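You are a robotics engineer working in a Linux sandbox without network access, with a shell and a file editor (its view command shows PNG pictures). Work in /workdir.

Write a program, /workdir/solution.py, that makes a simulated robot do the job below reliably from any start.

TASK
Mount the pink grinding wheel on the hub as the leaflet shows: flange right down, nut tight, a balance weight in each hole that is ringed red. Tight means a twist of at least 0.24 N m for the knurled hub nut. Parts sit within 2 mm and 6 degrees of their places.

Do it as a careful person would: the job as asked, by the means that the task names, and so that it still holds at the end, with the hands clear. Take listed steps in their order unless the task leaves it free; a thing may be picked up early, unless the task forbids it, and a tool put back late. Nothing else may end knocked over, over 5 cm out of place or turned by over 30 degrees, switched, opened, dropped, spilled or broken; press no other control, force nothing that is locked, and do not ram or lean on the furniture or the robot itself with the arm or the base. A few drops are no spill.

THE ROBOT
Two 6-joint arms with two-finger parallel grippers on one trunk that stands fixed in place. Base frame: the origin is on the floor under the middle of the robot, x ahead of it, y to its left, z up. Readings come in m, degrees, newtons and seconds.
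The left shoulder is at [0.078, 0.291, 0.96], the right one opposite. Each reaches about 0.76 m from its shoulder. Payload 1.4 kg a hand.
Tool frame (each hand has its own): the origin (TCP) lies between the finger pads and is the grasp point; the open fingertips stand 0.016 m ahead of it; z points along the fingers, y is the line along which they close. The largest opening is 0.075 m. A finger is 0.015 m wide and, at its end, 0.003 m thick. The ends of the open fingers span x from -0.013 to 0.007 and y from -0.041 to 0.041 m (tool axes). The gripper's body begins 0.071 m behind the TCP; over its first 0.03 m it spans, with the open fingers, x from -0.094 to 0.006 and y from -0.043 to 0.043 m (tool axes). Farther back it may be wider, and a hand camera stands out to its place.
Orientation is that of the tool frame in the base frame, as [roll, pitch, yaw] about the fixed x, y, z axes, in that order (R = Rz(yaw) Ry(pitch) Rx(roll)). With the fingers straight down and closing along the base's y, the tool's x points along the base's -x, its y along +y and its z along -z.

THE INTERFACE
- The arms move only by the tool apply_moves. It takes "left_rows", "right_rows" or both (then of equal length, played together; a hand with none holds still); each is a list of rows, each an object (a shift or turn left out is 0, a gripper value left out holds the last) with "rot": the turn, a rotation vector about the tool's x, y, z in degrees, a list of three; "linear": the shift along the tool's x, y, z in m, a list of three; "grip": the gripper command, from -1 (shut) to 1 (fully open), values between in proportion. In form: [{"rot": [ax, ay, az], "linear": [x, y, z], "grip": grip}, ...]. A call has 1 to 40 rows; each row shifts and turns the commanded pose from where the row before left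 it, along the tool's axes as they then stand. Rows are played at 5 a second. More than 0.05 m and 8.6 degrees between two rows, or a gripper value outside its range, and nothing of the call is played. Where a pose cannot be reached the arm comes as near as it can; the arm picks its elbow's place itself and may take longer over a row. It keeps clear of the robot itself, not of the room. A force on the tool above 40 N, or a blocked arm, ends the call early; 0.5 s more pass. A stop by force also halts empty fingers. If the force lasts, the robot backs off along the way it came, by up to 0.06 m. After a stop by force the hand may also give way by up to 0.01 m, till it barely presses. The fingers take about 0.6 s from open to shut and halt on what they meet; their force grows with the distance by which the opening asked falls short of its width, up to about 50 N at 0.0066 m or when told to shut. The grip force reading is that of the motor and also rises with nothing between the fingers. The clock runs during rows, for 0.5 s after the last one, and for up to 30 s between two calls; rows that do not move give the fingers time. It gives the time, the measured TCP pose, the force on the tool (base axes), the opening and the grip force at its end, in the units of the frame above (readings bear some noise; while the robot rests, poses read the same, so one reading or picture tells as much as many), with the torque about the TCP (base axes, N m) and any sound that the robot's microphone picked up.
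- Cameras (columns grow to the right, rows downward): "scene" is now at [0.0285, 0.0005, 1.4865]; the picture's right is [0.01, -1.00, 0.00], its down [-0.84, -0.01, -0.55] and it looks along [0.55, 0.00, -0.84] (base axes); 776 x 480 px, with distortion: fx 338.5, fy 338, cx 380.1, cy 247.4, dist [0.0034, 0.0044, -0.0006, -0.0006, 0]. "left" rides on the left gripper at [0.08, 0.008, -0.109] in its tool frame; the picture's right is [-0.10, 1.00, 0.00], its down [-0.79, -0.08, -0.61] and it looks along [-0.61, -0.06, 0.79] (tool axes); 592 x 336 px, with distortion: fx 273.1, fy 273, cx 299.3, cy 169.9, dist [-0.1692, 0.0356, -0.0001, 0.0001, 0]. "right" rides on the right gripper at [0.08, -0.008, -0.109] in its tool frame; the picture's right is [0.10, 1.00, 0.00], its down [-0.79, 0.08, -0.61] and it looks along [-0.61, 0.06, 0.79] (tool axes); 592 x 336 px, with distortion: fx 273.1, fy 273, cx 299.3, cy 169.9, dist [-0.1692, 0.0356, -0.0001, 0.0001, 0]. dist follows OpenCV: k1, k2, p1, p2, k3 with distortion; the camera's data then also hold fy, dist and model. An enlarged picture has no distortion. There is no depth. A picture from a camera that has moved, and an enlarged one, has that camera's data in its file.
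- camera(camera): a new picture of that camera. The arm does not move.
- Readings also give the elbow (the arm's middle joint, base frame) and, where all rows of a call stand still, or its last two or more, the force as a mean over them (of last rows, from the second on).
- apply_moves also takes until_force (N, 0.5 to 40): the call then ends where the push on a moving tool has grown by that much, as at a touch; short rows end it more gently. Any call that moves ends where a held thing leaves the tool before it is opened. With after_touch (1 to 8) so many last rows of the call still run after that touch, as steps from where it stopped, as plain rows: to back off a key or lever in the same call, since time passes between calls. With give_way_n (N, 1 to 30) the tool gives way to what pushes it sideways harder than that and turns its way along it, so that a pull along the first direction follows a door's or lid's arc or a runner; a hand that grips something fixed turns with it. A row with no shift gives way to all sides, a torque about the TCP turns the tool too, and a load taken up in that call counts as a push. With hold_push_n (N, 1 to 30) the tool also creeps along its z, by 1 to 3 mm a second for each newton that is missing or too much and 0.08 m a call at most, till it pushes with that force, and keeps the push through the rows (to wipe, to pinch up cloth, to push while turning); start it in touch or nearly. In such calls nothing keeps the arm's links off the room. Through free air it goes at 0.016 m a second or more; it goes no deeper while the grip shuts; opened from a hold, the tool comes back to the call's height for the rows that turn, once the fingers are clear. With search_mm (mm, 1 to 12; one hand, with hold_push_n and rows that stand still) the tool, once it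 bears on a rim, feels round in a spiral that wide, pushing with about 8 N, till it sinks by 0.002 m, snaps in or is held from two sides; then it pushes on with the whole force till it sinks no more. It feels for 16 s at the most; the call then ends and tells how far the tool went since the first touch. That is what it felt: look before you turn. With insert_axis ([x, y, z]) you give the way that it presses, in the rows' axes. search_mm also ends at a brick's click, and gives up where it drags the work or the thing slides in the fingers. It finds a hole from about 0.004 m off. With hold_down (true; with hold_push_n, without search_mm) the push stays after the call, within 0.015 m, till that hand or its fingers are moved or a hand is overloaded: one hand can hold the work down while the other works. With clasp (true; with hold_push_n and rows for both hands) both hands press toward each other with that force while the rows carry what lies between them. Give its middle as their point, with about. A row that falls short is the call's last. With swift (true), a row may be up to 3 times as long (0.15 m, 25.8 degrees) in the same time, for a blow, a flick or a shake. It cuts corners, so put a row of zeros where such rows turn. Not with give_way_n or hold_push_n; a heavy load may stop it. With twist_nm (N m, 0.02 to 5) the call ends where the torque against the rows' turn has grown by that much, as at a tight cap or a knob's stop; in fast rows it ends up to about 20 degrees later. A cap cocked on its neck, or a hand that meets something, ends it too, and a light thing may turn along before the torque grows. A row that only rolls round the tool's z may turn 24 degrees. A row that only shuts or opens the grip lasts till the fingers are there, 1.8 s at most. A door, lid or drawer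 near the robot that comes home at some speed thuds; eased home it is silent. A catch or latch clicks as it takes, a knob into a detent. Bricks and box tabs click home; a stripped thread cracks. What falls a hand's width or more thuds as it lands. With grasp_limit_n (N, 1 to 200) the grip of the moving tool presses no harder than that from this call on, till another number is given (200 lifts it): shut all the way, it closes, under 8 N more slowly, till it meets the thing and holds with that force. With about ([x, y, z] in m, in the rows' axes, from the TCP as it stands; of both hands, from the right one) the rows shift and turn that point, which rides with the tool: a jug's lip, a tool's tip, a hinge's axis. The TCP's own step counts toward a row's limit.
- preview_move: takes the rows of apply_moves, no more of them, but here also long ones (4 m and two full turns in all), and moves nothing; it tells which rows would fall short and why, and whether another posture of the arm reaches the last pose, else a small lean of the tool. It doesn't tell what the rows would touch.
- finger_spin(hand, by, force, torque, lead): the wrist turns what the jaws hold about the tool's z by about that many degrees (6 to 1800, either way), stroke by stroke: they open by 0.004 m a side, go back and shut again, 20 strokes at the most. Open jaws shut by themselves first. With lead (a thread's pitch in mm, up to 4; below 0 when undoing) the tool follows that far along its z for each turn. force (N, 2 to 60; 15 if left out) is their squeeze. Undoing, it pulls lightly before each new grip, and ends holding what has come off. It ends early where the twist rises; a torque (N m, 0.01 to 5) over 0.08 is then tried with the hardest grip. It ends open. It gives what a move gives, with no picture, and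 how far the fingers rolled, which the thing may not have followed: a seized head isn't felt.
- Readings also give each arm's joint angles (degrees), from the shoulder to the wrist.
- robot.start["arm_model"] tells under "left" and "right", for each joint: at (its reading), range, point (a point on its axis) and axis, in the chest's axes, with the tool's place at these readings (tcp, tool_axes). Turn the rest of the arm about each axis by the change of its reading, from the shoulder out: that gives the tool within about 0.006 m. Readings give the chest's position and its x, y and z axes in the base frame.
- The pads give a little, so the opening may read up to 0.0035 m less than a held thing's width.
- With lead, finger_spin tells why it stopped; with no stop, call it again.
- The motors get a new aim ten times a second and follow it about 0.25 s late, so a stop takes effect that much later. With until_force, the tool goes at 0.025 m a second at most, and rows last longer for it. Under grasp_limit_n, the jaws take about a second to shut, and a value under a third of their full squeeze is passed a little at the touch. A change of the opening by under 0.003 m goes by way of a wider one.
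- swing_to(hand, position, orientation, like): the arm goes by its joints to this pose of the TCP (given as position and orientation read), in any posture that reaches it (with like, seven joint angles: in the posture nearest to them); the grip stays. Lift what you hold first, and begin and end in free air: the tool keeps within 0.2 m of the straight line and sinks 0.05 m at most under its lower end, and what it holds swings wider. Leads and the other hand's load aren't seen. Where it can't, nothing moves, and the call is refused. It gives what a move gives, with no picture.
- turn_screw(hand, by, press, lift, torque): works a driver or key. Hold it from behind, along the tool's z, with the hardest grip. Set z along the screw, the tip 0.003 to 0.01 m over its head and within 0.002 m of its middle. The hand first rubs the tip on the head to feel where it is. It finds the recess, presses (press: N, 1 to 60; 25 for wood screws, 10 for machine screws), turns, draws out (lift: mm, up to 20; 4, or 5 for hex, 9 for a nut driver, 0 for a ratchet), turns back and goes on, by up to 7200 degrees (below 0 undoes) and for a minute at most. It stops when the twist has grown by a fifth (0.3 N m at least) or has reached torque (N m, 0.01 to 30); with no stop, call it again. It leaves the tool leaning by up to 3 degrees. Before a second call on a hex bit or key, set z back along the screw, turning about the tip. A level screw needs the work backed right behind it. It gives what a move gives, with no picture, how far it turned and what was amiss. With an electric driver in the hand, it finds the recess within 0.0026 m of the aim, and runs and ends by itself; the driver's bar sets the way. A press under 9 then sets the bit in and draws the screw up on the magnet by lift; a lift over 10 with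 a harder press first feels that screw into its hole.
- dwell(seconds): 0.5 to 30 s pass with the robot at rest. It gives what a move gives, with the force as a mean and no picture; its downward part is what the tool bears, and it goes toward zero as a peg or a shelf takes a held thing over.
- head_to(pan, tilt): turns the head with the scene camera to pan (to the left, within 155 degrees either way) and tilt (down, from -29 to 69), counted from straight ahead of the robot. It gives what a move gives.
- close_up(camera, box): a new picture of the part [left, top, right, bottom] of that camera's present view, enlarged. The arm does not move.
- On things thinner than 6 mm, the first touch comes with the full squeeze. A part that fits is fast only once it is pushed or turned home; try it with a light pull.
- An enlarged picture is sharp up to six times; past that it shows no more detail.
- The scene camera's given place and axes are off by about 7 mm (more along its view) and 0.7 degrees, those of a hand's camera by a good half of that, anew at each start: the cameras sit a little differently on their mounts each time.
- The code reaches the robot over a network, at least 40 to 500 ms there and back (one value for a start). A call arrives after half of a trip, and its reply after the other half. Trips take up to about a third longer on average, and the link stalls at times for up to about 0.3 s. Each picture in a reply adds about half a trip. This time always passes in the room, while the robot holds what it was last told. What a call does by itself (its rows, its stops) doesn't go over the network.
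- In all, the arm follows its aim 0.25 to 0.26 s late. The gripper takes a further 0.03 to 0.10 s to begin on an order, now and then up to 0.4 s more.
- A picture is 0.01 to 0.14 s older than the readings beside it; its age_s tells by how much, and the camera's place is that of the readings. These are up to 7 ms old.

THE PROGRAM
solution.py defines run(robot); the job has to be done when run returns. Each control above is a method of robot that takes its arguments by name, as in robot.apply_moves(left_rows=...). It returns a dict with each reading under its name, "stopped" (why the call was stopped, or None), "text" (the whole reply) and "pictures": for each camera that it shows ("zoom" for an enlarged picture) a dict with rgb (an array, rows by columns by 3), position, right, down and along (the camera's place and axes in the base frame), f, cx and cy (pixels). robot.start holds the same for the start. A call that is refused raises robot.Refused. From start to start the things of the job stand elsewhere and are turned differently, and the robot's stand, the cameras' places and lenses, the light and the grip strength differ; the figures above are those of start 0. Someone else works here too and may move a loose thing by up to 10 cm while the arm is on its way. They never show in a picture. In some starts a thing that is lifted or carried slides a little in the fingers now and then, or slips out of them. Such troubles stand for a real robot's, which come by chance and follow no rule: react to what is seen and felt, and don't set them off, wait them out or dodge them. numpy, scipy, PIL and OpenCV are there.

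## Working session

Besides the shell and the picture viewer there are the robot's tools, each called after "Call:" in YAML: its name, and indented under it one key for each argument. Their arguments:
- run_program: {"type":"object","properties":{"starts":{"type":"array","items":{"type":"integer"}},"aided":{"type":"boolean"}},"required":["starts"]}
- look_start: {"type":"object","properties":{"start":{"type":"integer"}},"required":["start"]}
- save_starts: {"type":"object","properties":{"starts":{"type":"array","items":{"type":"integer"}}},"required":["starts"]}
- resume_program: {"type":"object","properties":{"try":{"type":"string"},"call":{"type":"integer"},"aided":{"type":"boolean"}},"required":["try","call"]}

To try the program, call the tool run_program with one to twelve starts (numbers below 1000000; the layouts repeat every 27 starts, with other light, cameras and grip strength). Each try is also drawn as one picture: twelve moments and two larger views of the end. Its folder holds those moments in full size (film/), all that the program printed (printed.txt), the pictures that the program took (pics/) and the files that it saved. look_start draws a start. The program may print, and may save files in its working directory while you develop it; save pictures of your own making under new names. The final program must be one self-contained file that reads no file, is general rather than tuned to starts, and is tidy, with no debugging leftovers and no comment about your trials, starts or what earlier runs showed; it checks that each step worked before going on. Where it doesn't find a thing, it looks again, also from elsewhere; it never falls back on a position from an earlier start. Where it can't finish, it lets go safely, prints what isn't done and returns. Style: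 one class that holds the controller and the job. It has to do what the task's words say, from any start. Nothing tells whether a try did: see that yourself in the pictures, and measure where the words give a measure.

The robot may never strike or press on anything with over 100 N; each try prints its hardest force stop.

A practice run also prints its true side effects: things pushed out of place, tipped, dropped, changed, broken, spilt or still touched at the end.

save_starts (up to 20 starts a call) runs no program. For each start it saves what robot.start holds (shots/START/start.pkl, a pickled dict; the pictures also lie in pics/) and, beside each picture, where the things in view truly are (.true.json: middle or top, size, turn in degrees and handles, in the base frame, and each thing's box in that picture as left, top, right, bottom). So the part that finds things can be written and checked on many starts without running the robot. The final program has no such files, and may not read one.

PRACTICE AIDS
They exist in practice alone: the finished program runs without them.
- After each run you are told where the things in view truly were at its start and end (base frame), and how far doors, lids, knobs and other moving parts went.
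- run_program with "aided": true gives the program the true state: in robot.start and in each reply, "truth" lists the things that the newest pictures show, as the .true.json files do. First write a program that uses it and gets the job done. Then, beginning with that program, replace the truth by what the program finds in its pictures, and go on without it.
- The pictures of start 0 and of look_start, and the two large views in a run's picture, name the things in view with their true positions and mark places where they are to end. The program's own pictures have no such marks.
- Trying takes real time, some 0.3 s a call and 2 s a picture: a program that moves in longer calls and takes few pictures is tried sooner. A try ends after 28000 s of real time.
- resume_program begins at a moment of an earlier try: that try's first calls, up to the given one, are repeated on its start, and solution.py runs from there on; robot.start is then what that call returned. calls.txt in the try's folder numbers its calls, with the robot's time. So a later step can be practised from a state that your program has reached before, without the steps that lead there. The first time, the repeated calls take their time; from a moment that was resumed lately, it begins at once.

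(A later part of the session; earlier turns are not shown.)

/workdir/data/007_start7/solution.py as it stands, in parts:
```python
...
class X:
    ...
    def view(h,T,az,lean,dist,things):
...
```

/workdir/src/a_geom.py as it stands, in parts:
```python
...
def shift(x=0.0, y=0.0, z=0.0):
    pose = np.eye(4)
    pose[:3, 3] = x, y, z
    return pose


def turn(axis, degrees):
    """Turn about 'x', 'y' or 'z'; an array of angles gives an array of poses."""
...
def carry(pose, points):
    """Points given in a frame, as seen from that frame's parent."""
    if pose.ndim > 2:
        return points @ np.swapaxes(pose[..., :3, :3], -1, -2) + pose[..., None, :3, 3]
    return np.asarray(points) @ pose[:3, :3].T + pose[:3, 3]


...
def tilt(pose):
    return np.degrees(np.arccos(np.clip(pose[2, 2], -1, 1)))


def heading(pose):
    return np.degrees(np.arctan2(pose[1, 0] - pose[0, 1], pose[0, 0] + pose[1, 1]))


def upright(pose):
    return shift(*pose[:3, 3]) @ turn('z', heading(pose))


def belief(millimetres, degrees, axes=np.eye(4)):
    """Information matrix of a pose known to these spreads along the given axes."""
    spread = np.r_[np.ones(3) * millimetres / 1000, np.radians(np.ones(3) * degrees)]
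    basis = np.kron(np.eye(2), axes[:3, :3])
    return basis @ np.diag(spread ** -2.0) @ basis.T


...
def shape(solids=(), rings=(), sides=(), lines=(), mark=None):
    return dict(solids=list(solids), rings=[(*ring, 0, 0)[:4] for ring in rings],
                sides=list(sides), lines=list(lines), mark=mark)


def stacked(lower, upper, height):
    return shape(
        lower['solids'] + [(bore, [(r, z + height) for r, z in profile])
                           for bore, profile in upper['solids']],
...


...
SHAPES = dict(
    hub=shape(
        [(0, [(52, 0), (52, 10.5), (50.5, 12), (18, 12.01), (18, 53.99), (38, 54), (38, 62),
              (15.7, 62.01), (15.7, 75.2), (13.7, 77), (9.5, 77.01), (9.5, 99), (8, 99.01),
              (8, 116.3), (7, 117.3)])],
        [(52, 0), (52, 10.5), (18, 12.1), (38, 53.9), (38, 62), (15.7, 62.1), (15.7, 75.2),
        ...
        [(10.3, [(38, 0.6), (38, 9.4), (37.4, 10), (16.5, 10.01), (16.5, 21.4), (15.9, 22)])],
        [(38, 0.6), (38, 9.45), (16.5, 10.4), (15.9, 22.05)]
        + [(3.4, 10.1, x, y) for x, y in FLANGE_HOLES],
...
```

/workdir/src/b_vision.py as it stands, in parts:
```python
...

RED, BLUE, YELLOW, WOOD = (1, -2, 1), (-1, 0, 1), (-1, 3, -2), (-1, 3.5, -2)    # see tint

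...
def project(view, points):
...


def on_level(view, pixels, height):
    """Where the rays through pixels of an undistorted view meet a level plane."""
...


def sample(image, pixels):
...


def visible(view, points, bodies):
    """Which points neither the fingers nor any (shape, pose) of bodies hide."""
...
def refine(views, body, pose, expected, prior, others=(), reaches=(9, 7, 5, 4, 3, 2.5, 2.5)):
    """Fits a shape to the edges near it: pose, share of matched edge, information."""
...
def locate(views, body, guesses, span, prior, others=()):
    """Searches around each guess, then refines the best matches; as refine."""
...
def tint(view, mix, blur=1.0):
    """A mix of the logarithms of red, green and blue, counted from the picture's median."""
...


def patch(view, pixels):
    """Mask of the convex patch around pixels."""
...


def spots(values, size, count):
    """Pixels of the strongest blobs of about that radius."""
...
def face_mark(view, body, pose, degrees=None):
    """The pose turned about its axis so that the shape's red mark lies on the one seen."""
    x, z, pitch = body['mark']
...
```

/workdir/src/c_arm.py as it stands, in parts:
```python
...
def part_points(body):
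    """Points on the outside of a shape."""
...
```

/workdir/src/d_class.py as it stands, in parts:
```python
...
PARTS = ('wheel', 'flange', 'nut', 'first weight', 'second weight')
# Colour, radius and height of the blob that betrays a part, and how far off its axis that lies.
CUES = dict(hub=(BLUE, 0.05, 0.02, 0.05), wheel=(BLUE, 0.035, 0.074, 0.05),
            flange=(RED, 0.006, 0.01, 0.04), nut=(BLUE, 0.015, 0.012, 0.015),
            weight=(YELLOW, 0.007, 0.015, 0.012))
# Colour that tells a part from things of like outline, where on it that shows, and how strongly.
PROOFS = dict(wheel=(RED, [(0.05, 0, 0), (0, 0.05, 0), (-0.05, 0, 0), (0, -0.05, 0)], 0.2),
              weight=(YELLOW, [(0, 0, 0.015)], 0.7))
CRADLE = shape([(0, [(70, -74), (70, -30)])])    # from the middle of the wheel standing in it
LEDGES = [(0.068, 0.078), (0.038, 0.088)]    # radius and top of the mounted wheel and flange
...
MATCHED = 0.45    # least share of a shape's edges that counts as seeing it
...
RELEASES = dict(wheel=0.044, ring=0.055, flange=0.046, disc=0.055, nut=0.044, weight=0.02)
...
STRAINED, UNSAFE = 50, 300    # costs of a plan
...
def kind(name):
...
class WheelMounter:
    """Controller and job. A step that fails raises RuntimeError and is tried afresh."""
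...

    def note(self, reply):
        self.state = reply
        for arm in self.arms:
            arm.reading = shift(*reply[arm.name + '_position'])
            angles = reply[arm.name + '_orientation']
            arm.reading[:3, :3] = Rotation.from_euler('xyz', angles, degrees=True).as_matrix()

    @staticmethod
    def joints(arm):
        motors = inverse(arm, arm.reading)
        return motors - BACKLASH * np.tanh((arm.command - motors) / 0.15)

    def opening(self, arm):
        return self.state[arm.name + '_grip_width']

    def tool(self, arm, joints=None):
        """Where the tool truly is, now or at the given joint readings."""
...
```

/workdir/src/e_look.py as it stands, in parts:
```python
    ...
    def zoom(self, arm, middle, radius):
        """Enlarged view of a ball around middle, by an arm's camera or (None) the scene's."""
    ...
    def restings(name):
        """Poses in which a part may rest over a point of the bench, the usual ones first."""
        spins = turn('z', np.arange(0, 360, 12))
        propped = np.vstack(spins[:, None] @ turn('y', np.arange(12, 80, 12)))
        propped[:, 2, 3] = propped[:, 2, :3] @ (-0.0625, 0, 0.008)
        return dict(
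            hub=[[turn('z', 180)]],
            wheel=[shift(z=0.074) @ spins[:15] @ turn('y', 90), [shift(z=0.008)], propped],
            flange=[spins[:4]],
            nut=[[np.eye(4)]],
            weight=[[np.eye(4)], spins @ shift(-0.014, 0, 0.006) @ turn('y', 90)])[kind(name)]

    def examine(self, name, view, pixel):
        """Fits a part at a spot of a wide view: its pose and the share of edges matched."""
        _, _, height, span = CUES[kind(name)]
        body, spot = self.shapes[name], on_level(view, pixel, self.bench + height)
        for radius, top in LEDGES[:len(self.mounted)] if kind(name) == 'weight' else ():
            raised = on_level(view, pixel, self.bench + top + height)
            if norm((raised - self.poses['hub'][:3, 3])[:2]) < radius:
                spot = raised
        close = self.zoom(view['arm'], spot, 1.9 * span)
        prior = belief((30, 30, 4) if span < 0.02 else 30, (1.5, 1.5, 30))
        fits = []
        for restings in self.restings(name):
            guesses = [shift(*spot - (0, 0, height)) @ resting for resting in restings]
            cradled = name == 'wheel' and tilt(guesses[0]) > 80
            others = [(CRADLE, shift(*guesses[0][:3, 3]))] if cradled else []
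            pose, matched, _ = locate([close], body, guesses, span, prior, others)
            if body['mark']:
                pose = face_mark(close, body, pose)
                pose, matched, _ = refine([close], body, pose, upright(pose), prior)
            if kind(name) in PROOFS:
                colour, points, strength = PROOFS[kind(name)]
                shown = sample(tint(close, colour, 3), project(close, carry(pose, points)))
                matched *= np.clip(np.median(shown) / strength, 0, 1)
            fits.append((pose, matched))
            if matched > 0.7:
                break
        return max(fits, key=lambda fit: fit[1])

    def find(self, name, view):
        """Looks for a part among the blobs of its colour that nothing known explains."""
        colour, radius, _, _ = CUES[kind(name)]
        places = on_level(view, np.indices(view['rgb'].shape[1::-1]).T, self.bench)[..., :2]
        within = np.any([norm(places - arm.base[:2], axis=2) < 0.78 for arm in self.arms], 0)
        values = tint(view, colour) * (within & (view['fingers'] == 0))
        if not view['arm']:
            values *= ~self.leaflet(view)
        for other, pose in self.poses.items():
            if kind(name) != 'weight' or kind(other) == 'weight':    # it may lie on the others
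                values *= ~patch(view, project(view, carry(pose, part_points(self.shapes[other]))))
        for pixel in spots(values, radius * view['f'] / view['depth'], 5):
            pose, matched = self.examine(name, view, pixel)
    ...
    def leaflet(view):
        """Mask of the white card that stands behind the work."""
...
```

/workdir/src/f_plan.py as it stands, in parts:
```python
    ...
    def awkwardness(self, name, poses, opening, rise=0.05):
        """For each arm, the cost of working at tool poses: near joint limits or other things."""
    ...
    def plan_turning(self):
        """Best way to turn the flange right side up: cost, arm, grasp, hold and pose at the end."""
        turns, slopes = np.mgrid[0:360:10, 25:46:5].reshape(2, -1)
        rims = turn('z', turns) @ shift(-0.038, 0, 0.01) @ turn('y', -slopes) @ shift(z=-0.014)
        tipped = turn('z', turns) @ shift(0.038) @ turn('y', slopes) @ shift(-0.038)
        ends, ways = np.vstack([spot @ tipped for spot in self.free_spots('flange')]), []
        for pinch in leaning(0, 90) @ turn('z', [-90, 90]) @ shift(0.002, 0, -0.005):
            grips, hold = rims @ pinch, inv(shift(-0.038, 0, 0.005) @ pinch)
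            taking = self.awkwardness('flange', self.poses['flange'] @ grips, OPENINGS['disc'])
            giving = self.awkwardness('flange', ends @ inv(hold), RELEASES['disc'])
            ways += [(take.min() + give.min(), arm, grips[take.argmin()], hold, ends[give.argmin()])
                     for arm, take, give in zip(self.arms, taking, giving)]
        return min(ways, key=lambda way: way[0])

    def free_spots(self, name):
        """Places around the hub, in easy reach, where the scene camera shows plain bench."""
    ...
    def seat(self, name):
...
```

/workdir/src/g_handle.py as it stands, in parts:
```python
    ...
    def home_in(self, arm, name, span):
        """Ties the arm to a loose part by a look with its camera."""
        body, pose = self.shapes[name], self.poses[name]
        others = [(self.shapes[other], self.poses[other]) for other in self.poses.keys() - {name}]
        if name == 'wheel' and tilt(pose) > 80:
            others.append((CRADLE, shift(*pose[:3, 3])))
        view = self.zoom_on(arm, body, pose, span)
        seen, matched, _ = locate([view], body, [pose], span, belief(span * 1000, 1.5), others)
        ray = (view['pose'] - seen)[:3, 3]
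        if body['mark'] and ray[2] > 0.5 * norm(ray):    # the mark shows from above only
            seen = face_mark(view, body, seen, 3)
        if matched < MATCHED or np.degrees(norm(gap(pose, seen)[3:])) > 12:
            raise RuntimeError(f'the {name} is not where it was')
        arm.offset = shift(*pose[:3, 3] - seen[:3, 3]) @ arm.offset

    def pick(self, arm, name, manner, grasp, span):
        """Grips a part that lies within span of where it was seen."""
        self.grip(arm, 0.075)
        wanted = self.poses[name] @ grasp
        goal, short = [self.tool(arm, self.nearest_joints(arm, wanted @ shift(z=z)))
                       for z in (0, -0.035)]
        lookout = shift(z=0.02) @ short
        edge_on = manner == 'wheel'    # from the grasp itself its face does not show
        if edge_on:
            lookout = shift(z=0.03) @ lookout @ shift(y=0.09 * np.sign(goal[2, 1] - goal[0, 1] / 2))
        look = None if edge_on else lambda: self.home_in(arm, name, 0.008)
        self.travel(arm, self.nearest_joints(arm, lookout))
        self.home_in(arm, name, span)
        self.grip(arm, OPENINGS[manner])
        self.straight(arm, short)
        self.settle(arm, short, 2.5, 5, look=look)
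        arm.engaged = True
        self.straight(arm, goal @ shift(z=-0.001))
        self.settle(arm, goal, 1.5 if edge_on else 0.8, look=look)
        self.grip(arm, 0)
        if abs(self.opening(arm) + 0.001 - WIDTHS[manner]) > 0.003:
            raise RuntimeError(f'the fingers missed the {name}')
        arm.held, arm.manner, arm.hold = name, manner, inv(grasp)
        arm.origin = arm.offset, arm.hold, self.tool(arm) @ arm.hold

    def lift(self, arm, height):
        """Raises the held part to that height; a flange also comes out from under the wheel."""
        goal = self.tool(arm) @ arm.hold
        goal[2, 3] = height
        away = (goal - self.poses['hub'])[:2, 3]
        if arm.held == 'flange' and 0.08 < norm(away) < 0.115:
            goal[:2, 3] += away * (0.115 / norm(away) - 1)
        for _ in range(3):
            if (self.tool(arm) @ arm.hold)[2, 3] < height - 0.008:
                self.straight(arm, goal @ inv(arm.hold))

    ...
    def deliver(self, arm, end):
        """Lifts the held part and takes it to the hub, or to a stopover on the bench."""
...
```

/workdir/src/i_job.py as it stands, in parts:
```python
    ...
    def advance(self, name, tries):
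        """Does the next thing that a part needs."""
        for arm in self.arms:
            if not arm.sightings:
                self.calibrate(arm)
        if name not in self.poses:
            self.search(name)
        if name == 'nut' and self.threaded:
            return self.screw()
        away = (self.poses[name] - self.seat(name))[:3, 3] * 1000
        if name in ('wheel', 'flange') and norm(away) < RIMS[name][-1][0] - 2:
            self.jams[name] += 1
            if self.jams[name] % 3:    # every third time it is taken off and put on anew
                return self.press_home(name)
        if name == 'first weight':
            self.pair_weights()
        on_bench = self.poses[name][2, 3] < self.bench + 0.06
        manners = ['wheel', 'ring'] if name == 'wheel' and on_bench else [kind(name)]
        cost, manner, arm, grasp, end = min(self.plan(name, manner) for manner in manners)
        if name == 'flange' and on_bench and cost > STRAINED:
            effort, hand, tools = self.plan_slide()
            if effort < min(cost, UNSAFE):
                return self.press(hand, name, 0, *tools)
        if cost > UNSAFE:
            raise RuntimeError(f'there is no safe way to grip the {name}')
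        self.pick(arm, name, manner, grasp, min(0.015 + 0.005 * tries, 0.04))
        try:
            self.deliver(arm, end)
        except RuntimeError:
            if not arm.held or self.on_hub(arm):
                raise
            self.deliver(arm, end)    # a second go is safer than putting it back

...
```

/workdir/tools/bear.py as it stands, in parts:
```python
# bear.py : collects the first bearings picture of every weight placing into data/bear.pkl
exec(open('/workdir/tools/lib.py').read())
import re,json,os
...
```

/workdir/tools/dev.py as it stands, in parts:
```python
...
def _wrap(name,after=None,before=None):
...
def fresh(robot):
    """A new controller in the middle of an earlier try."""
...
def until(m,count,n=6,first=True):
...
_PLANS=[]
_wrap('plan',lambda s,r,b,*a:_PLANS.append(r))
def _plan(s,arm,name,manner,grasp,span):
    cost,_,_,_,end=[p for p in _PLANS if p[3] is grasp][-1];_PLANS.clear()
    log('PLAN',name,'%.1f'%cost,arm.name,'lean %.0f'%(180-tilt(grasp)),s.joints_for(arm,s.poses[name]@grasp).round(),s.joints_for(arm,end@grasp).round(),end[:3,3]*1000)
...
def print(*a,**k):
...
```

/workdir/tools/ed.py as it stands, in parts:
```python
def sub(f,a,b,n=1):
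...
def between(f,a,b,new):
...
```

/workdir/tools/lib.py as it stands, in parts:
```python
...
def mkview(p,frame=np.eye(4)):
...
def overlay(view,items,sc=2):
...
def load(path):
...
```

```bash
cd /workdir && mkdir -p data/flip160 && cp runs/073_start160/pics/18[4-9]_* runs/073_start160/pics/19[0-9]_* runs/073_start160/pics/2[01][0-9]_* data/flip160/ && cp -r src backup/src_wip && ls data/flip160 | grep png | tr '\n' ' '; cat data/flip160/185_zoom.json; cat tools/m.py; ls runs/070_start137 | head -50 | tr '\n' ' '
```

```text
184_scene.png 185_zoom.png 186_zoom.png 187_zoom.png 188_zoom.png 189_zoom.png 190_zoom.png 191_zoom.png 192_zoom.png 193_zoom.png 194_zoom.png 195_zoom.png 196_zoom.png 197_zoom.png 198_zoom.png 199_zoom.png 200_zoom.png 203_zoom.png 204_zoom.png 206_zoom.png 207_zoom.png 208_zoom.png 209_zoom.png 210_zoom.png 213_zoom.png 214_zoom.png 215_zoom.png 219_zoom.png {"position": [0.0307, 0.0, 1.4888], "right": [0.0011, -1.0, 0.0], "down": [-0.8199, -0.0009, -0.5725], "along": [0.5725, 0.0006, -0.8199], "f": 703.7, "cx": 427.3, "cy": 205.8, "age_s": 0.041}import sys,cv2,numpy as np
# usage: m.py out cols scale files...
out,cols,sc=sys.argv[1],int(sys.argv[2]),float(sys.argv[3])
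import os
if os.path.exists(out): os.remove(out)
ims=[]
for f in sys.argv[4:]:
    im=cv2.imread(f); im=cv2.resize(im,None,fx=sc,fy=sc,interpolation=cv2.INTER_AREA if sc<1 else cv2.INTER_CUBIC)
    cv2.putText(im,f.split('/')[-1][:-4],(3,14),0,0.45,(0,255,255),1)
    ims.append(im)
H=max(i.shape[0] for i in ims);W=max(i.shape[1] for i in ims)
rows=(len(ims)+cols-1)//cols
M=np.zeros((rows*H,cols*W,3),np.uint8)
for k,i in enumerate(ims): M[k//cols*H:k//cols*H+i.shape[0],k%cols*W:k%cols*W+i.shape[1]]=i
cv2.imwrite(out,M)
calls.txt cp0015_wheel.pkl cp0108_flange.pkl cp0131_flange.pkl cp0157_flange.pkl cp0190_flange.pkl cp0225_flange.pkl cp0258_flange.pkl cp0287_flange.pkl cp0331_flange.pkl cp0360_flange.pkl film film.png fit0008_hub.jpg fit0009_hub.jpg fit0010_wheel.jpg fit0011_wheel.jpg fit0012_flange.jpg fit0013_nut.jpg fit0014_weight.jpg fit0015_weight.jpg fit0018_x.jpg fit0019_hub.jpg fit0020_hub.jpg fit0022_hub.jpg fit0023_hub.jpg fit0025_hub.jpg fit0026_hub.jpg fit0031_x.jpg fit0032_hub.jpg fit0033_hub.jpg fit0035_hub.jpg fit0036_hub.jpg fit0041_wheel.jpg fit0052_hub.jpg fit0054_wheel.jpg fit0055_hub.jpg fit0057_wheel.jpg fit0059_hub.jpg fit0061_wheel.jpg fit0063_hub.jpg fit0065_wheel.jpg fit0067_hub.jpg fit0069_wheel.jpg fit0071_hub.jpg fit0073_wheel.jpg fit0075_hub.jpg fit0077_wheel.jpg fit0079_hub.jpg fit0081_wheel.jpg 
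```

View /workdir/runs/073_start160/pics/185_zoom.png

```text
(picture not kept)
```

```bash
cd /workdir && python3 tools/m.py /tmp/m.png 2 0.9 data/flip160/186_zoom.png data/flip160/213_zoom.png data/flip160/214_zoom.png data/flip160/187_zoom.png; ls runs/070_start137/pics | wc -l; grep -n "PROBLEM\|SURVEY\|PLAN" runs/070_start137/log.txt | cut -c1-200 | head -50
```

```text
502
1:[0 t0.0] SURVEY []
40:[38 t52.7] PLAN wheel 1.8 right lean 90 [ 44.  52.  78.  -2. -26. -19.] [ 54.  68.  98. -70.  55.  94.] [546.88 101.54 810.1 ]
102:[97 t127.5] SURVEY []
124:[120 t175.3] SURVEY []
132:[131 t184.3] PLAN flange 7.2 right lean 50 [ 21.  77.  41.  21. -28. -29.] [44. 60. 57. 18. 23. 19.] [547.04 101.57 812.26]
150:[144 t209.4] PROBLEM the flange slipped out of the fingers.
153:[146 t213.2] SURVEY []
161:[157 t222.0] PLAN flange 16.9 right lean 45 [28. 74. 45. 17.  4.  2.] [ 52.  44. 106. -12.  17.  16.] [396.5   76.39 734.27]
183:[173 t250.3] PROBLEM the flange slipped out of the fingers.
186:[175 t253.8] SURVEY []
212:[207 t280.5] PLAN flange 12.0 right lean 20 [-25.  40.  99.  38.   8.  60.] [ 46.  59.  66.  42. -12. -42.] [396.5   76.39 734.27]
217:[210 t286.0] PROBLEM the flange is not where it was.
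218:[210 t286.0] SURVEY []
242:[240 t309.8] PLAN flange 4.1 right lean 45 [-15.  32. 118.  14.  30.  60.] [39. 60. 54. 22. -3. -5.] [547.04 101.57 812.26]
247:[243 t315.1] PROBLEM the flange is not where it was.
248:[243 t315.1] SURVEY []
272:[273 t339.2] PROBLEM there is no safe way to grip the flange.
273:[273 t339.2] SURVEY []
308:[317 t377.4] PROBLEM the flange is nowhere to be seen.
309:[317 t377.4] SURVEY []
332:[346 t398.3] PROBLEM there is no safe way to grip the flange.
333:[346 t398.3] SURVEY []
356:[375 t420.7] PROBLEM there is no safe way to grip the flange.
357:[375 t420.7] SURVEY []
```

View /tmp/m.png

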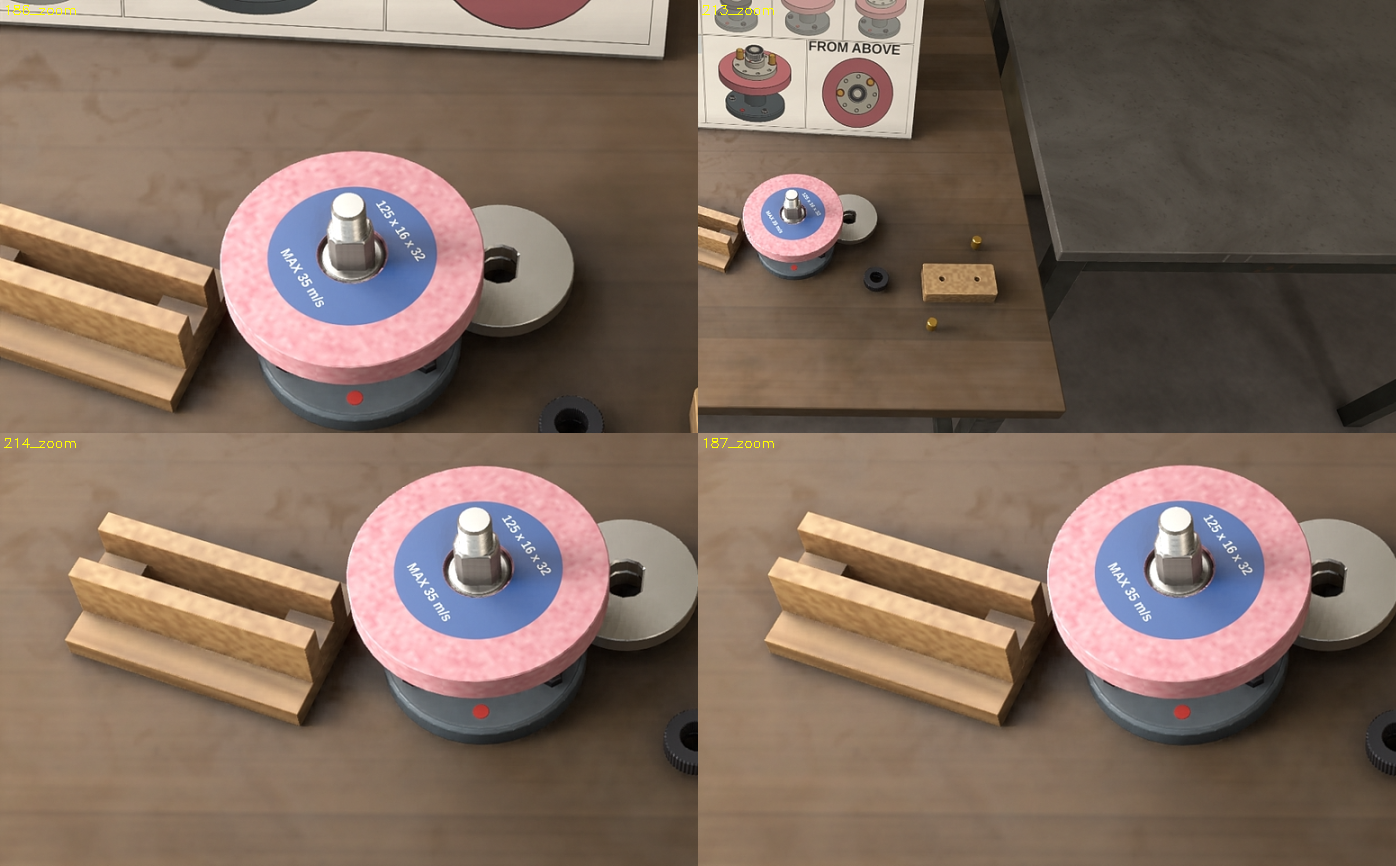

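```bash
cd /workdir && cat > /tmp/p.py <<'EOF'
exec(open('tools/ed.py').read())
sub('a_geom.py',"[(38, 0.6), (38, 9.45), (16.5, 10.4), (15.9, 22.05)]","[(10.8, -0.05), (38, 0.6), (38, 9.45), (16.5, 10.4), (15.9, 22.05)]")
sub('d_class.py',"""            flange=(RED, 0.006, 0.01, 0.04), nut=(BLUE, 0.015, 0.012, 0.015),
            weight=(YELLOW, 0.007, 0.015, 0.012))""","""            flange=(RED, 0.006, 0.01, 0.04), disc=(BLUE, 0.03, 0.02, 0.04),
            nut=(BLUE, 0.015, 0.012, 0.015), weight=(YELLOW, 0.007, 0.015, 0.012))""")
sub('e_look.py',"""            flange=[spins[:4]],
""","""            flange=[spins[:4]],
            disc=[[shift(z=0.022) @ turn('x', 180)]],
""")
EOF
python3 /tmp/p.py; cat > /tmp/t.py <<'EOF'
exec(open('tools/lib.py').read())
import json
def pic(p):
    d=json.load(open(p+'.json'));d['rgb']=cv2.imread(p+'.png')[...,::-1].copy();return mkview(d)
v=pic('data/flip160/185_zoom');c=pic('data/flip160/186_zoom')
hub=shift(*on_level(c,(388,228),0.74+.117)-(0,0,.117))
wheel=hub@shift(z=0.07)
st=stacked(SHAPES['hub'],SHAPES['wheel'],70)
hub,q,_=locate([c],st,[hub],0.02,belief(30,1.5));print(hub[:3,3],q);wheel=hub@shift(z=0.07)
others=[(SHAPES['hub'],hub),(SHAPES['wheel'],wheel)]
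colour,radius,height,span=CUES['disc']
values=tint(v,colour)*~WheelMounter.leaflet(v)
places = on_level(v, np.indices(v['rgb'].shape[1::-1]).T, .74)[..., :2]
values*= np.any([norm(places - b, axis=2) < 0.78 for b in ((.078,.29),(.078,-.29))], 0)
for b,p in others: values*=~patch(v,project(v,carry(p,part_points(b))))
S=list(spots(values,radius*v['f']/0.88,8));print(S)
cv2.imwrite('/tmp/a.png',np.clip(values*200+128,0,255))
spot=on_level(v,S[0] if abs(S[0][0]-465)<30 else (468,210),hub[2,3]+height)
g=[shift(*spot-(0,0,height))@WheelMounter.restings('disc')[0][0]]
for o in ([],others):
    p,q,_=locate([c],SHAPES['flange'],g,span,belief(30,(1.5,1.5,30)),o);print(p[:3,3]*1000,q,tilt(p))
cv2.imwrite('/tmp/b.png',overlay(c,[(SHAPES['flange'],p,others,(0,255,0))],3)[600:1200,1400:2100])
EOF
python3 /tmp/t.py; python3 tools/m.py /tmp/m.png 2 1 /tmp/a.png /tmp/b.png
```

```text
[0.5  0.04 0.74] 0.8266615
[(482, 273), (465, 205), (654, 69), (549, 443), (661, 116), (675, 238), (679, 285), (612, 443)]
[454.7  -34.88 752.79] 0.21403095 179.46852621610626
[415.   -34.46 818.1 ] 0.1762208 179.49129072853188[ WARN:0@0.381] global loadsave.cpp:1063 imwrite_ Unsupported depth image for selected encoder is fallbacked to CV_8U.
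```

View /tmp/m.png

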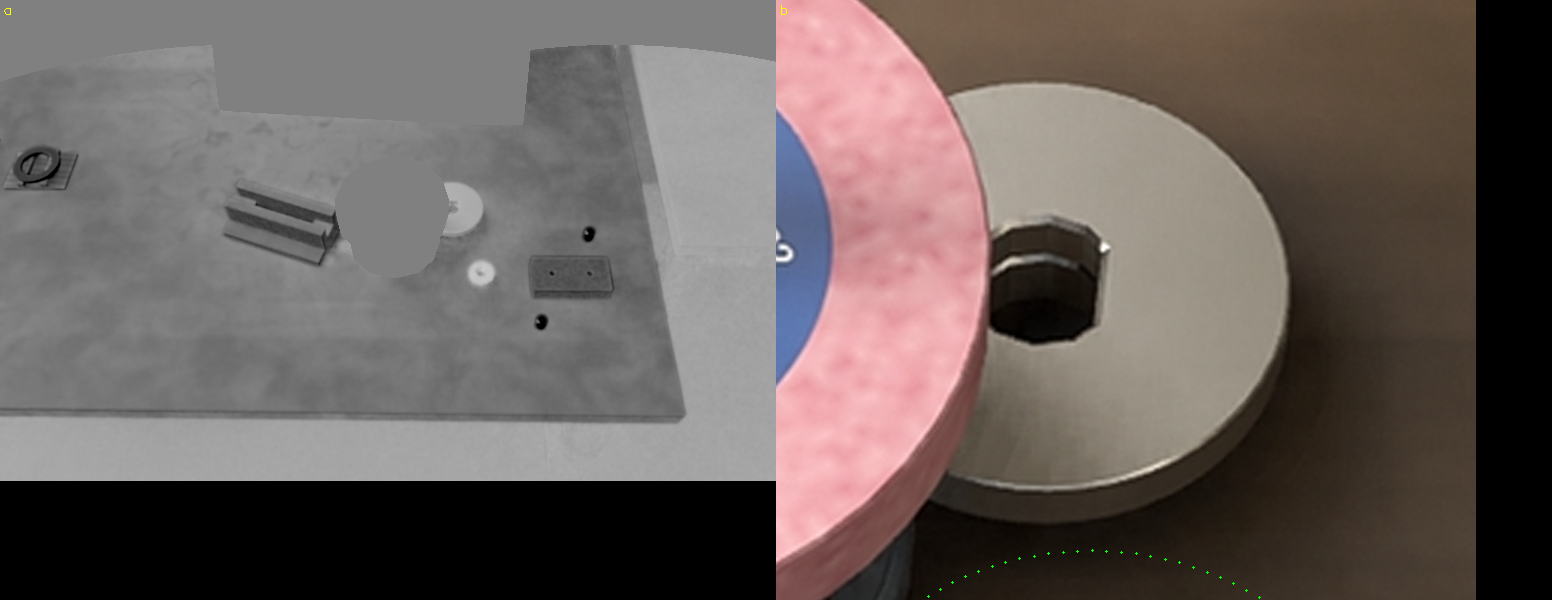

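```bash
cd /workdir && sed -i 's/S\[0\] if abs(S\[0\]\[0\]-465)<30 else (468,210)/S[1]/' /tmp/t.py && python3 /tmp/t.py 2>&1 | grep -v WARN; python3 tools/m.py /tmp/m.png 1 0.8 /tmp/b.png
```

```text
[0.5  0.04 0.74] 0.8266615
[(482, 273), (465, 205), (654, 69), (549, 443), (661, 116), (675, 238), (679, 285), (612, 443)]
[531.54 -29.92 769.96] 0.570227 179.74921909467406
[533.47 -30.17 767.12] 0.7857258 179.7518963703838
```

View /tmp/m.png

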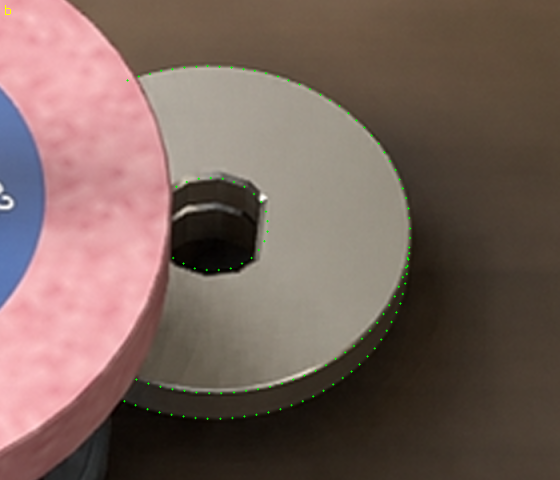

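```bash
cd /workdir && awk -F'[][ ]' '$2>=175' runs/070_start137/log.txt | grep "fit flange" | awk '$6>0.4' | cut -c1-160; cd runs/070_start137; python3 ../../tools/m.py /tmp/m.png 3 0.6 $(awk -F'[][ ]' '$2>=175' log.txt | grep "fit flange" | awk '$6>0.44' | sed 's/^\[\([0-9]*\) .*/fit0\1_flange.jpg/' | head -6)
```

```text
[182 t262.4]   fit flange q 0.44 d [-26.4  -5.    5.9  -0.1   0.3  -2.2] at [520.6  96.5 837.8] tilt 0.7
[203 t273.0]   fit flange q 0.43 d [-18.    7.8  43.5  -3.8  -1.9   3.2] at [800.7 299.3 777.7] tilt 4.3
[204 t273.0]   fit flange q 0.46 d [-20.8  -5.3  43.5  -4.   -1.9   3.3] at [800.5 299.2 777.8] tilt 4.4
[217 t292.5]   fit flange q 0.44 d [-26.4  -5.    5.9  -0.1   0.3  -2.2] at [520.6  96.5 837.8] tilt 0.8
[238 t302.9]   fit flange q 0.53 d [ 10.6 -22.3   5.   12.3  -0.8  12.8] at [ 420.8 -444.9  739.2] tilt 12.3
[250 t321.6]   fit flange q 0.44 d [-26.4  -5.    5.9  -0.1   0.3  -2.2] at [520.6  96.5 837.8] tilt 0.8
[271 t332.3]   fit flange q 0.44 d [-17.7   7.1  43.4  -3.9  -1.9   3. ] at [801.2 299.4 777.7] tilt 4.4
[279 t342.8]   fit flange q 0.43 d [-26.4  -5.    5.8  -0.1   0.3  -3.9] at [520.7  96.6 837.7] tilt 0.7
[300 t353.7]   fit flange q 0.44 d [-18.3   9.3  43.3  -4.2  -1.2   3.4] at [800.9 299.4 777.5] tilt 4.3
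[301 t353.7]   fit flange q 0.43 d [-18.9  -0.8  43.8  -4.2  -1.5   3. ] at [800.4 299.4 778.1] tilt 4.5
[323 t380.1]   fit flange q 0.44 d [-26.5  -5.    6.   -0.1   0.3  -2.2] at [520.6  96.5 837.9] tilt 0.8
[344 t391.2]   fit flange q 0.46 d [-18.3   5.1  43.6  -3.9  -1.7   3.1] at [800.8 299.7 777.9] tilt 4.3
[352 t402.3]   fit flange q 0.44 d [-26.4  -5.    5.9  -0.1   0.3  -2.2] at [520.6  96.5 837.8] tilt 0.7
[373 t413.5]   fit flange q 0.45 d [-18.1   4.4  43.2  -4.   -0.4  18.8] at [800.2 299.8 777.5] tilt 4.0
[381 t424.8]   fit flange q 0.43 d [-26.4  -5.    5.9  -0.1   0.3  -2.2] at [520.6  96.5 837.9] tilt 0.8
```

View /tmp/m.png

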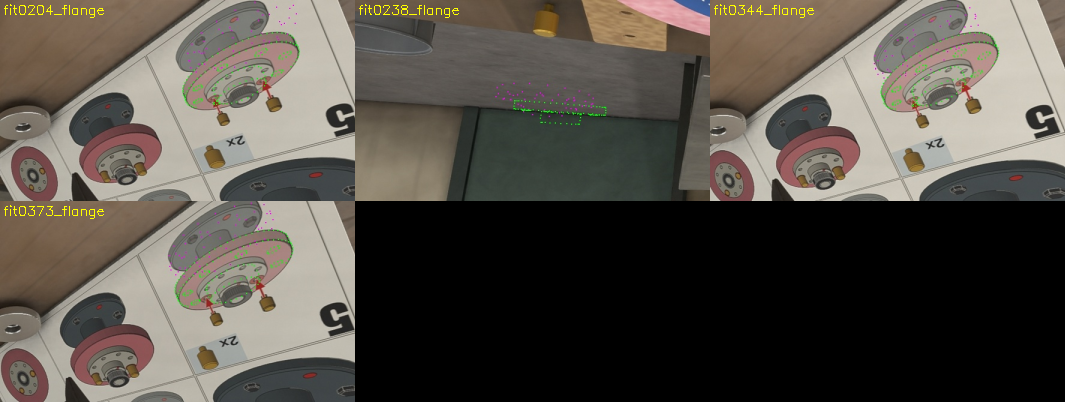

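```bash
cd /workdir && cat > /tmp/t2.py <<'EOF'
exec(open('tools/lib.py').read())
import json
mixes=[(-1,0,1),(-1,0,1.3),(-1,0,2),(0,0,1),(-1,1,0)]
ims=[]
for n in range(27):
    s=pickle.load(open(f'shots/{n}/start.pkl','rb'));v=mkview(s['pictures']['scene'])
    T=json.load(open(glob.glob(f'shots/{n}/pics/*scene.true.json')[0]));T=T['things'] if isinstance(T,dict) else T
    places = on_level(v, np.indices(v['rgb'].shape[1::-1]).T, .74)[..., :2]
    w=np.any([norm(places - b, axis=2) < 0.78 for b in ((.078,.29),(.078,-.29))], 0)
    f=[t for t in T if t['name'].split()[-1]=='flange']
    if not f: print(n,'hidden');continue
    c=np.array(f[0]['centre']);P=shift(c[0],c[1],.75)
    ring=lambda r:project(v,carry(P,[(r*np.cos(a),r*np.sin(a),0) for a in np.arange(0,6.28,.2)]))
    print(n,[round(float(np.median(sample(tint(v,m),ring(.027)))-np.median(sample(tint(v,m),ring(.06)))),2) for m in mixes])
    ims.append(cv2.resize(v['rgb'][...,::-1],None,fx=.3,fy=.3,interpolation=cv2.INTER_AREA))
ims+=[ims[0]*0]*(30-len(ims))
cv2.imwrite('/tmp/m.png',np.vstack([np.hstack(ims[i:i+6]) for i in range(0,30,6)]))
EOF
python3 /tmp/t2.py
```

```text
0 [0.2, 0.33, 0.64, 0.47, 0.1]
1 [0.22, 0.34, 0.62, 0.42, 0.11]
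2 [0.22, 0.39, 0.89, 0.68, 0.12]
3 [0.23, 0.35, 0.61, 0.34, 0.1]
4 [0.19, 0.31, 0.59, 0.51, 0.1]
5 [0.19, 0.23, 0.24, 0.12, 0.07]
6 [0.08, 0.17, 0.28, 0.2, 0.04]
7 [0.27, 0.45, 0.89, 0.62, 0.14]
8 [0.08, 0.1, 0.41, 0.28, 0.06]
9 [0.23, 0.1, 0.02, 0.03, 0.11]
10 [0.17, 0.27, 0.53, 0.44, 0.09]
11 [0.25, 0.47, 0.94, 0.68, 0.14]
12 [0.14, 0.17, 0.31, 0.15, 0.06]
13 [0.21, 0.37, 0.71, 0.51, 0.12]
14 [0.2, 0.31, 0.53, 0.31, 0.09]
15 [0.18, 0.4, 0.94, 0.78, 0.1]
16 [0.15, 0.19, 0.28, 0.24, 0.09]
17 [0.15, 0.29, 0.63, 0.48, 0.09]
18 [0.27, 0.38, 0.63, 0.38, 0.14]
19 [0.09, 0.05, 0.05, 0.07, 0.04]
20 [0.28, 0.45, 0.83, 0.57, 0.14]
21 [0.26, 0.27, 0.38, 0.19, 0.12]
22 [0.25, 0.42, 0.83, 0.56, 0.13]
23 [0.2, 0.35, 0.72, 0.53, 0.1]
24 [0.12, 0.12, 0.25, 0.23, 0.08]
25 [0.01, 0.01, 0.06, 0.07, -0.0]
26 [0.11, 0.15, 0.4, 0.27, 0.05]
```

View /tmp/m.png

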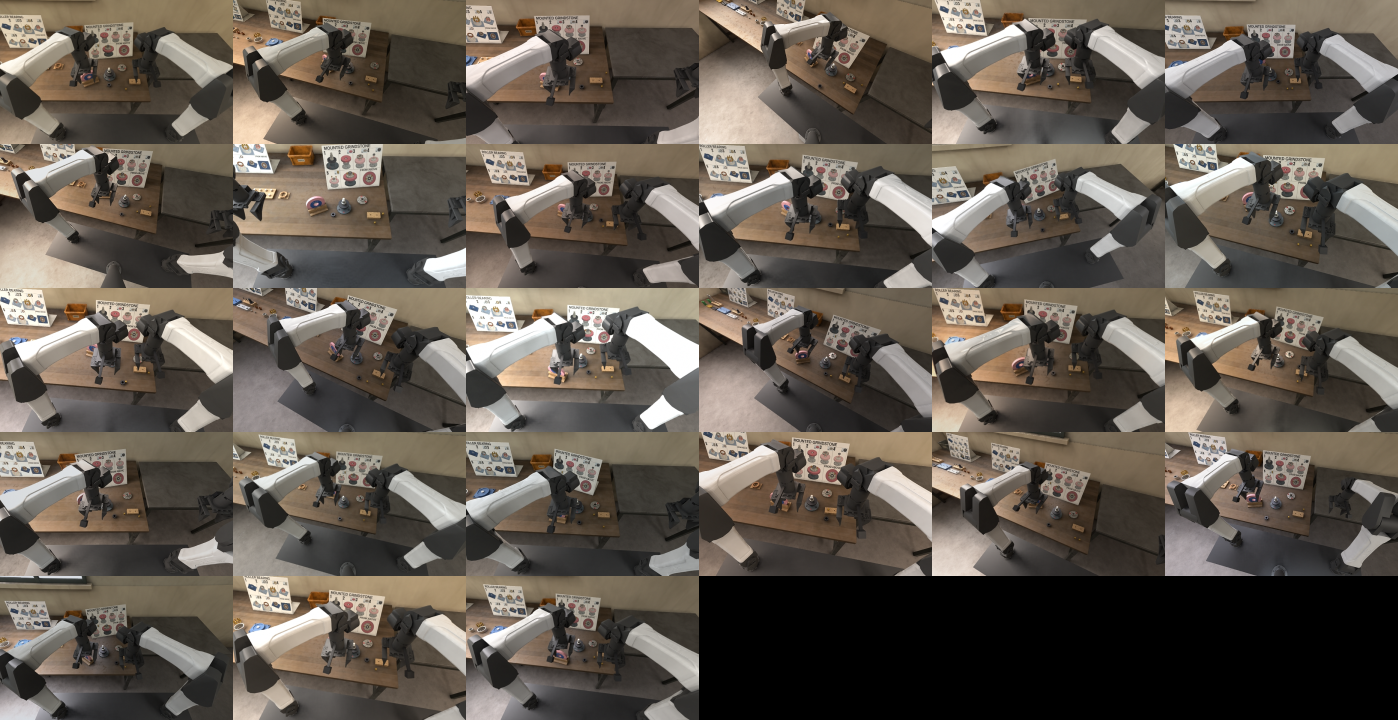

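```bash
cd /workdir && sed -i 's/\[(10.8, -0.05), (38/[(11.5, -0.05), (38/' src/a_geom.py && python3 /tmp/t.py 2>&1 | grep -v WARN | tail -2; cat > /tmp/t3.py <<'EOF'
exec(open('tools/lib.py').read())
import json
def pic(p):
    d=json.load(open(p+'.json'));d['rgb']=cv2.imread(p+'.png')[...,::-1].copy();return mkview(d)
body=SHAPES['flange'];prior=belief(30,(1.5,1.5,30))
for d in sorted(glob.glob('runs/07[23]_*')):
    n=int(d.split('start')[1])%27
    T=json.load(open(glob.glob(f'shots/{n}/pics/*scene.true.json')[0]));T=T['things'] if isinstance(T,dict) else T
    c=np.array([t for t in T if t['name'].split()[-1]=='flange'][0]['centre']);best=None
    for f in sorted(glob.glob(d+'/pics/0[0-3]?_zoom.json')):
        j=mkview(json.load(open(f)))
        if j['position'][2]>1.4 and j['f']>1500:
            e=norm(project(j,c)-(388,240))
            if best is None or e<best[0]: best=e,f
    v=pic(best[1][:-5]);S=shift(c[0],c[1],.74)
    p,q,_=locate([v],body,S@turn('z',[0,12,24,36]),.04,prior);p=face_mark(v,body,p);p,q,_=refine([v],body,p,upright(p),prior)
    r=sample(tint(v,RED,3),project(v,carry(p,[(.013,0,.022)])))
    p2,q2,_=locate([v],body,[S@shift(z=.022)@turn('x',180)],.04,prior)
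    print(d[5:],round(best[0]),'up %.2f red %.2f disc %.2f'%(q,r[0],q2))
c=pic('data/flip160/186_zoom');S=shift(.533,-.03,.745);hub=shift(.5,.04,.74)
hub,q,_=locate([c],stacked(SHAPES['hub'],SHAPES['wheel'],70),[hub],0.02,belief(30,1.5))
others=[(SHAPES['hub'],hub),(SHAPES['wheel'],hub@shift(z=.07))]
p,q,_=locate([c],body,S@turn('z',[0,12,24,36]),.04,prior,others);p=face_mark(c,body,p);print('upright on flipped',q,sample(tint(c,RED,3),project(c,carry(p,[(.013,0,.022)]))))
S=shift(*on_level(c,(390,285),.75)-(0,0,.01))
print('disc on label',locate([c],body,[S@shift(z=.022)@turn('x',180)],.04,prior,others)[1],locate([c],body,[S@shift(z=.022)@turn('x',180)],.04,prior)[1])
print('up on label',locate([c],body,S@turn('z',[0,12,24,36]),.04,prior,others)[1],locate([c],body,S@turn('z',[0,12,24,36]),.04,prior)[1])
EOF
python3 /tmp/t3.py
```

```text
[531.13 -29.86 770.55] 0.5945775 179.70257370448354
[533.47 -30.17 767.11] 0.7925926 179.7333542707993
072_start138 63 up 0.77 red 0.58 disc 0.73
072_start139 79 up 0.78 red 0.30 disc 0.82
072_start140 28 up 0.85 red 0.56 disc 0.81
072_start141 61 up 0.83 red 0.57 disc 0.79
072_start142 80 up 0.84 red 0.66 disc 0.78
072_start143 49 up 0.81 red 0.61 disc 0.75
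072_start144 63 up 0.84 red 0.55 disc 0.75
072_start145 81 up 0.82 red 0.53 disc 0.76
072_start146 79 up 0.85 red 0.58 disc 0.81
072_start147 66 up 0.85 red 0.56 disc 0.81
072_start148 42 up 0.83 red 0.66 disc 0.80
072_start149 50 up 0.83 red 0.45 disc 0.83
073_start150 66 up 0.83 red 0.48 disc 0.80
073_start151 53 up 0.87 red 0.57 disc 0.80
073_start152 73 up 0.84 red 0.63 disc 0.77
073_start153 89 up 0.84 red 0.54 disc 0.76
073_start154 55 up 0.78 red 0.45 disc 0.79
073_start155 70 up 0.85 red 0.69 disc 0.81
073_start156 48 up 0.85 red 0.54 disc 0.81
073_start157 87 up 0.82 red 0.71 disc 0.77
073_start158 65 up 0.77 red 0.42 disc 0.77
073_start159 75 up 0.84 red 0.52 disc 0.77
073_start160 46 up 0.84 red 0.48 disc 0.81
073_start161 66 up 0.81 red 0.61 disc 0.78
upright on flipped 0.49423096 [0.37]
disc on label 0.0 0.33380586
up on label 0.0 0.25810394
```

```bash
cd /workdir && cat > /tmp/p.py <<'EOF'
exec(open('tools/ed.py').read())
sub('b_vision.py',"RED, BLUE, YELLOW, WOOD = (1, -2, 1), (-1, 0, 1), (-1, 3, -2), (-1, 3.5, -2)    # see tint",
"RED, BLUE, YELLOW = (1, -2, 1), (-1, 0, 1), (-1, 3, -2)    # see tint\nSTEEL, WOOD = (-1, 0, 2), (-1, 3.5, -2)")
between('d_class.py',"# Colour, radius and height of the blob","# Colour that tells",'''# The blobs that betray a part: their colours and radii, their height, and how far off its axis.
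CUES = dict(hub=({BLUE: 0.05}, 0.02, 0.05), wheel=({BLUE: 0.035}, 0.074, 0.05),
            flange=({RED: 0.006, STEEL: 0.03}, 0.01, 0.04), nut=({BLUE: 0.015}, 0.012, 0.015),
            weight=({YELLOW: 0.007}, 0.015, 0.012))
''')
sub('d_class.py',"""              weight=(YELLOW, [(0, 0, 0.015)], 0.7))""","""              flange=(RED, [(0.013, 0, 0.022)], 0.2), weight=(YELLOW, [(0, 0, 0.015)], 0.7))""")
sub('e_look.py',"""            flange=[spins[:4]],
            disc=[[shift(z=0.022) @ turn('x', 180)]],
""","""            flange=[spins[:4], [shift(z=0.022) @ turn('x', 180)]],
""")
between('e_look.py',"    def examine(","    @staticmethod\n    def leaflet",'''    def examine(self, name, view, pixel):
        """Fits a part at a spot of a wide view: its pose and the share of edges matched."""
        _, height, span = CUES[kind(name)]
        body, spot = self.shapes[name], on_level(view, pixel, self.bench + height)
        for radius, top in LEDGES[:len(self.mounted)] if kind(name) == 'weight' else ():
            raised = on_level(view, pixel, self.bench + top + height)
            if norm((raised - self.poses['hub'][:3, 3])[:2]) < radius:
                spot = raised
        close = self.zoom(view['arm'], spot, 1.9 * span)
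        prior = belief((30, 30, 4) if span < 0.02 else 30, (1.5, 1.5, 30))
        stack = [(self.shapes[other], self.poses[other]) for other in self.mounted]
        fits = []
        for restings in self.restings(name):
            guesses = [shift(*spot - (0, 0, height)) @ resting for resting in restings]
            cradled = name == 'wheel' and tilt(guesses[0]) > 80
            others = [(CRADLE, shift(*guesses[0][:3, 3]))] if cradled else stack
            pose, matched, _ = locate([close], body, guesses, span, prior, others)
            if body['mark'] and not capsized(pose):
                pose = face_mark(close, body, pose)
                pose, matched, _ = refine([close], body, pose, upright(pose), prior, others)
            if capsized(pose):    # so few edges are easily matched by chance
                matched *= 0.8
            elif kind(name) in PROOFS:
                colour, points, strength = PROOFS[kind(name)]
                shown = sample(tint(close, colour, 3), project(close, carry(pose, points)))
                matched *= np.clip(np.median(shown) / strength, 0, 1)
            matched *= min(2.5 * visible(close, carry(pose, part_points(body)), stack).mean(), 1)
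            fits.append((pose, matched))
            if matched > 0.7:
                break
        return max(fits, key=lambda fit: fit[1])

    def find(self, name, view):
        """Looks for a part among the blobs of its colours that nothing known explains."""
        places = on_level(view, np.indices(view['rgb'].shape[1::-1]).T, self.bench)[..., :2]
        free = np.any([norm(places - arm.base[:2], axis=2) < 0.78 for arm in self.arms], 0)
        free &= view['fingers'] == 0
        if view['arm']:
            free &= norm(places - self.poses['hub'][:2, 3], axis=2) < 0.22
        else:
            free &= ~self.leaflet(view)
        for other, pose in self.poses.items():
            if kind(name) != 'weight' or kind(other) == 'weight':    # it may lie on the others
                free &= ~patch(view, project(view, carry(pose, part_points(self.shapes[other]))))
        for colour, radius in CUES[kind(name)][0].items():
            for pixel in spots(tint(view, colour) * free, radius * view['f'] / view['depth'], 5):
                pose, matched = self.examine(name, view, pixel)
                if matched > MATCHED:
                    self.poses[name] = pose
                    return True
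        return False

''')
sub('a_geom.py','''def heading(pose):''','''def capsized(pose):
    return tilt(pose) > 135


def heading(pose):''')
sub('g_handle.py',"if body['mark'] and ray[2] > 0.5 * norm(ray):    # the mark shows from above only","if body['mark'] and ray @ seen[:3, 2] > 0.5 * norm(ray):    # it shows from above only")
sub('g_handle.py',"""        goal[2, 3] = height
        away = (goal - self.poses['hub'])[:2, 3]
        if arm.held == 'flange' and 0.08 < norm(away) < 0.115:
            goal[:2, 3] += away * (0.115 / norm(away) - 1)
""","""        away = (goal - self.poses['hub'])[:2, 3]
        if arm.held == 'flange' and goal[2, 3] < self.bench + 0.05 and norm(away) < 0.115:
            goal[:2, 3] += away * (0.115 / norm(away) - 1)
        goal[2, 3] = height
""")
open('src/g_handle.py','a').write('''
    def turn_over(self, span):
        """Pinches the capsized flange at its rim and lays it down right side up."""
        cost, arm, grasp, hold, end = self.plan_turning()
        if cost > UNSAFE:
            raise RuntimeError('there is no safe way to turn the flange over')
        self.pick(arm, 'flange', 'disc', grasp, span)
        arm.hold = hold    # the pinch tips it into line with the fingers
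        self.deliver(arm, end)
''')
sub('f_plan.py',"""        ends, ways = np.vstack([spot @ tipped for spot in self.free_spots('flange')]), []
""","""        ends, ways = np.vstack([spot @ tipped for spot in self.free_spots('flange')]), []
""")
sub('f_plan.py',"""            giving = self.awkwardness('flange', ends @ inv(hold), RELEASES['disc'])
""","""            giving = self.awkwardness('flange', ends @ inv(hold), RELEASES['disc'])
            giving += 20 * (1 - ends[:, 2, 2])    # the flatter, the softer it lands
""")
sub('i_job.py',"""        away = (self.poses[name] - self.seat(name))[:3, 3] * 1000
""","""        span = min(0.015 + 0.005 * tries, 0.04)
        if name == 'flange' and capsized(self.poses[name]):
            return self.turn_over(span)
        away = (self.poses[name] - self.seat(name))[:3, 3] * 1000
""")
sub('i_job.py',"grasp, min(0.015 + 0.005 * tries, 0.04))","grasp, span)")
sub('/workdir/tools/dev.py',"""def _plan(s,arm""","""_wrap('plan_turning',lambda s,r,b:_PLANS.append((r[0],'disc',r[1],r[2],r[4]@inv(r[3])@inv(r[2]))))
def _plan(s,arm""")
EOF
python3 /tmp/p.py; awk 'length>100' src/*; cat > /tmp/e.py <<'EOF'
def run(robot): until(fresh(robot),2,4,first=False)
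EOF
tools/build.sh dev /tmp/e.py
```

```text
smoke ok
```

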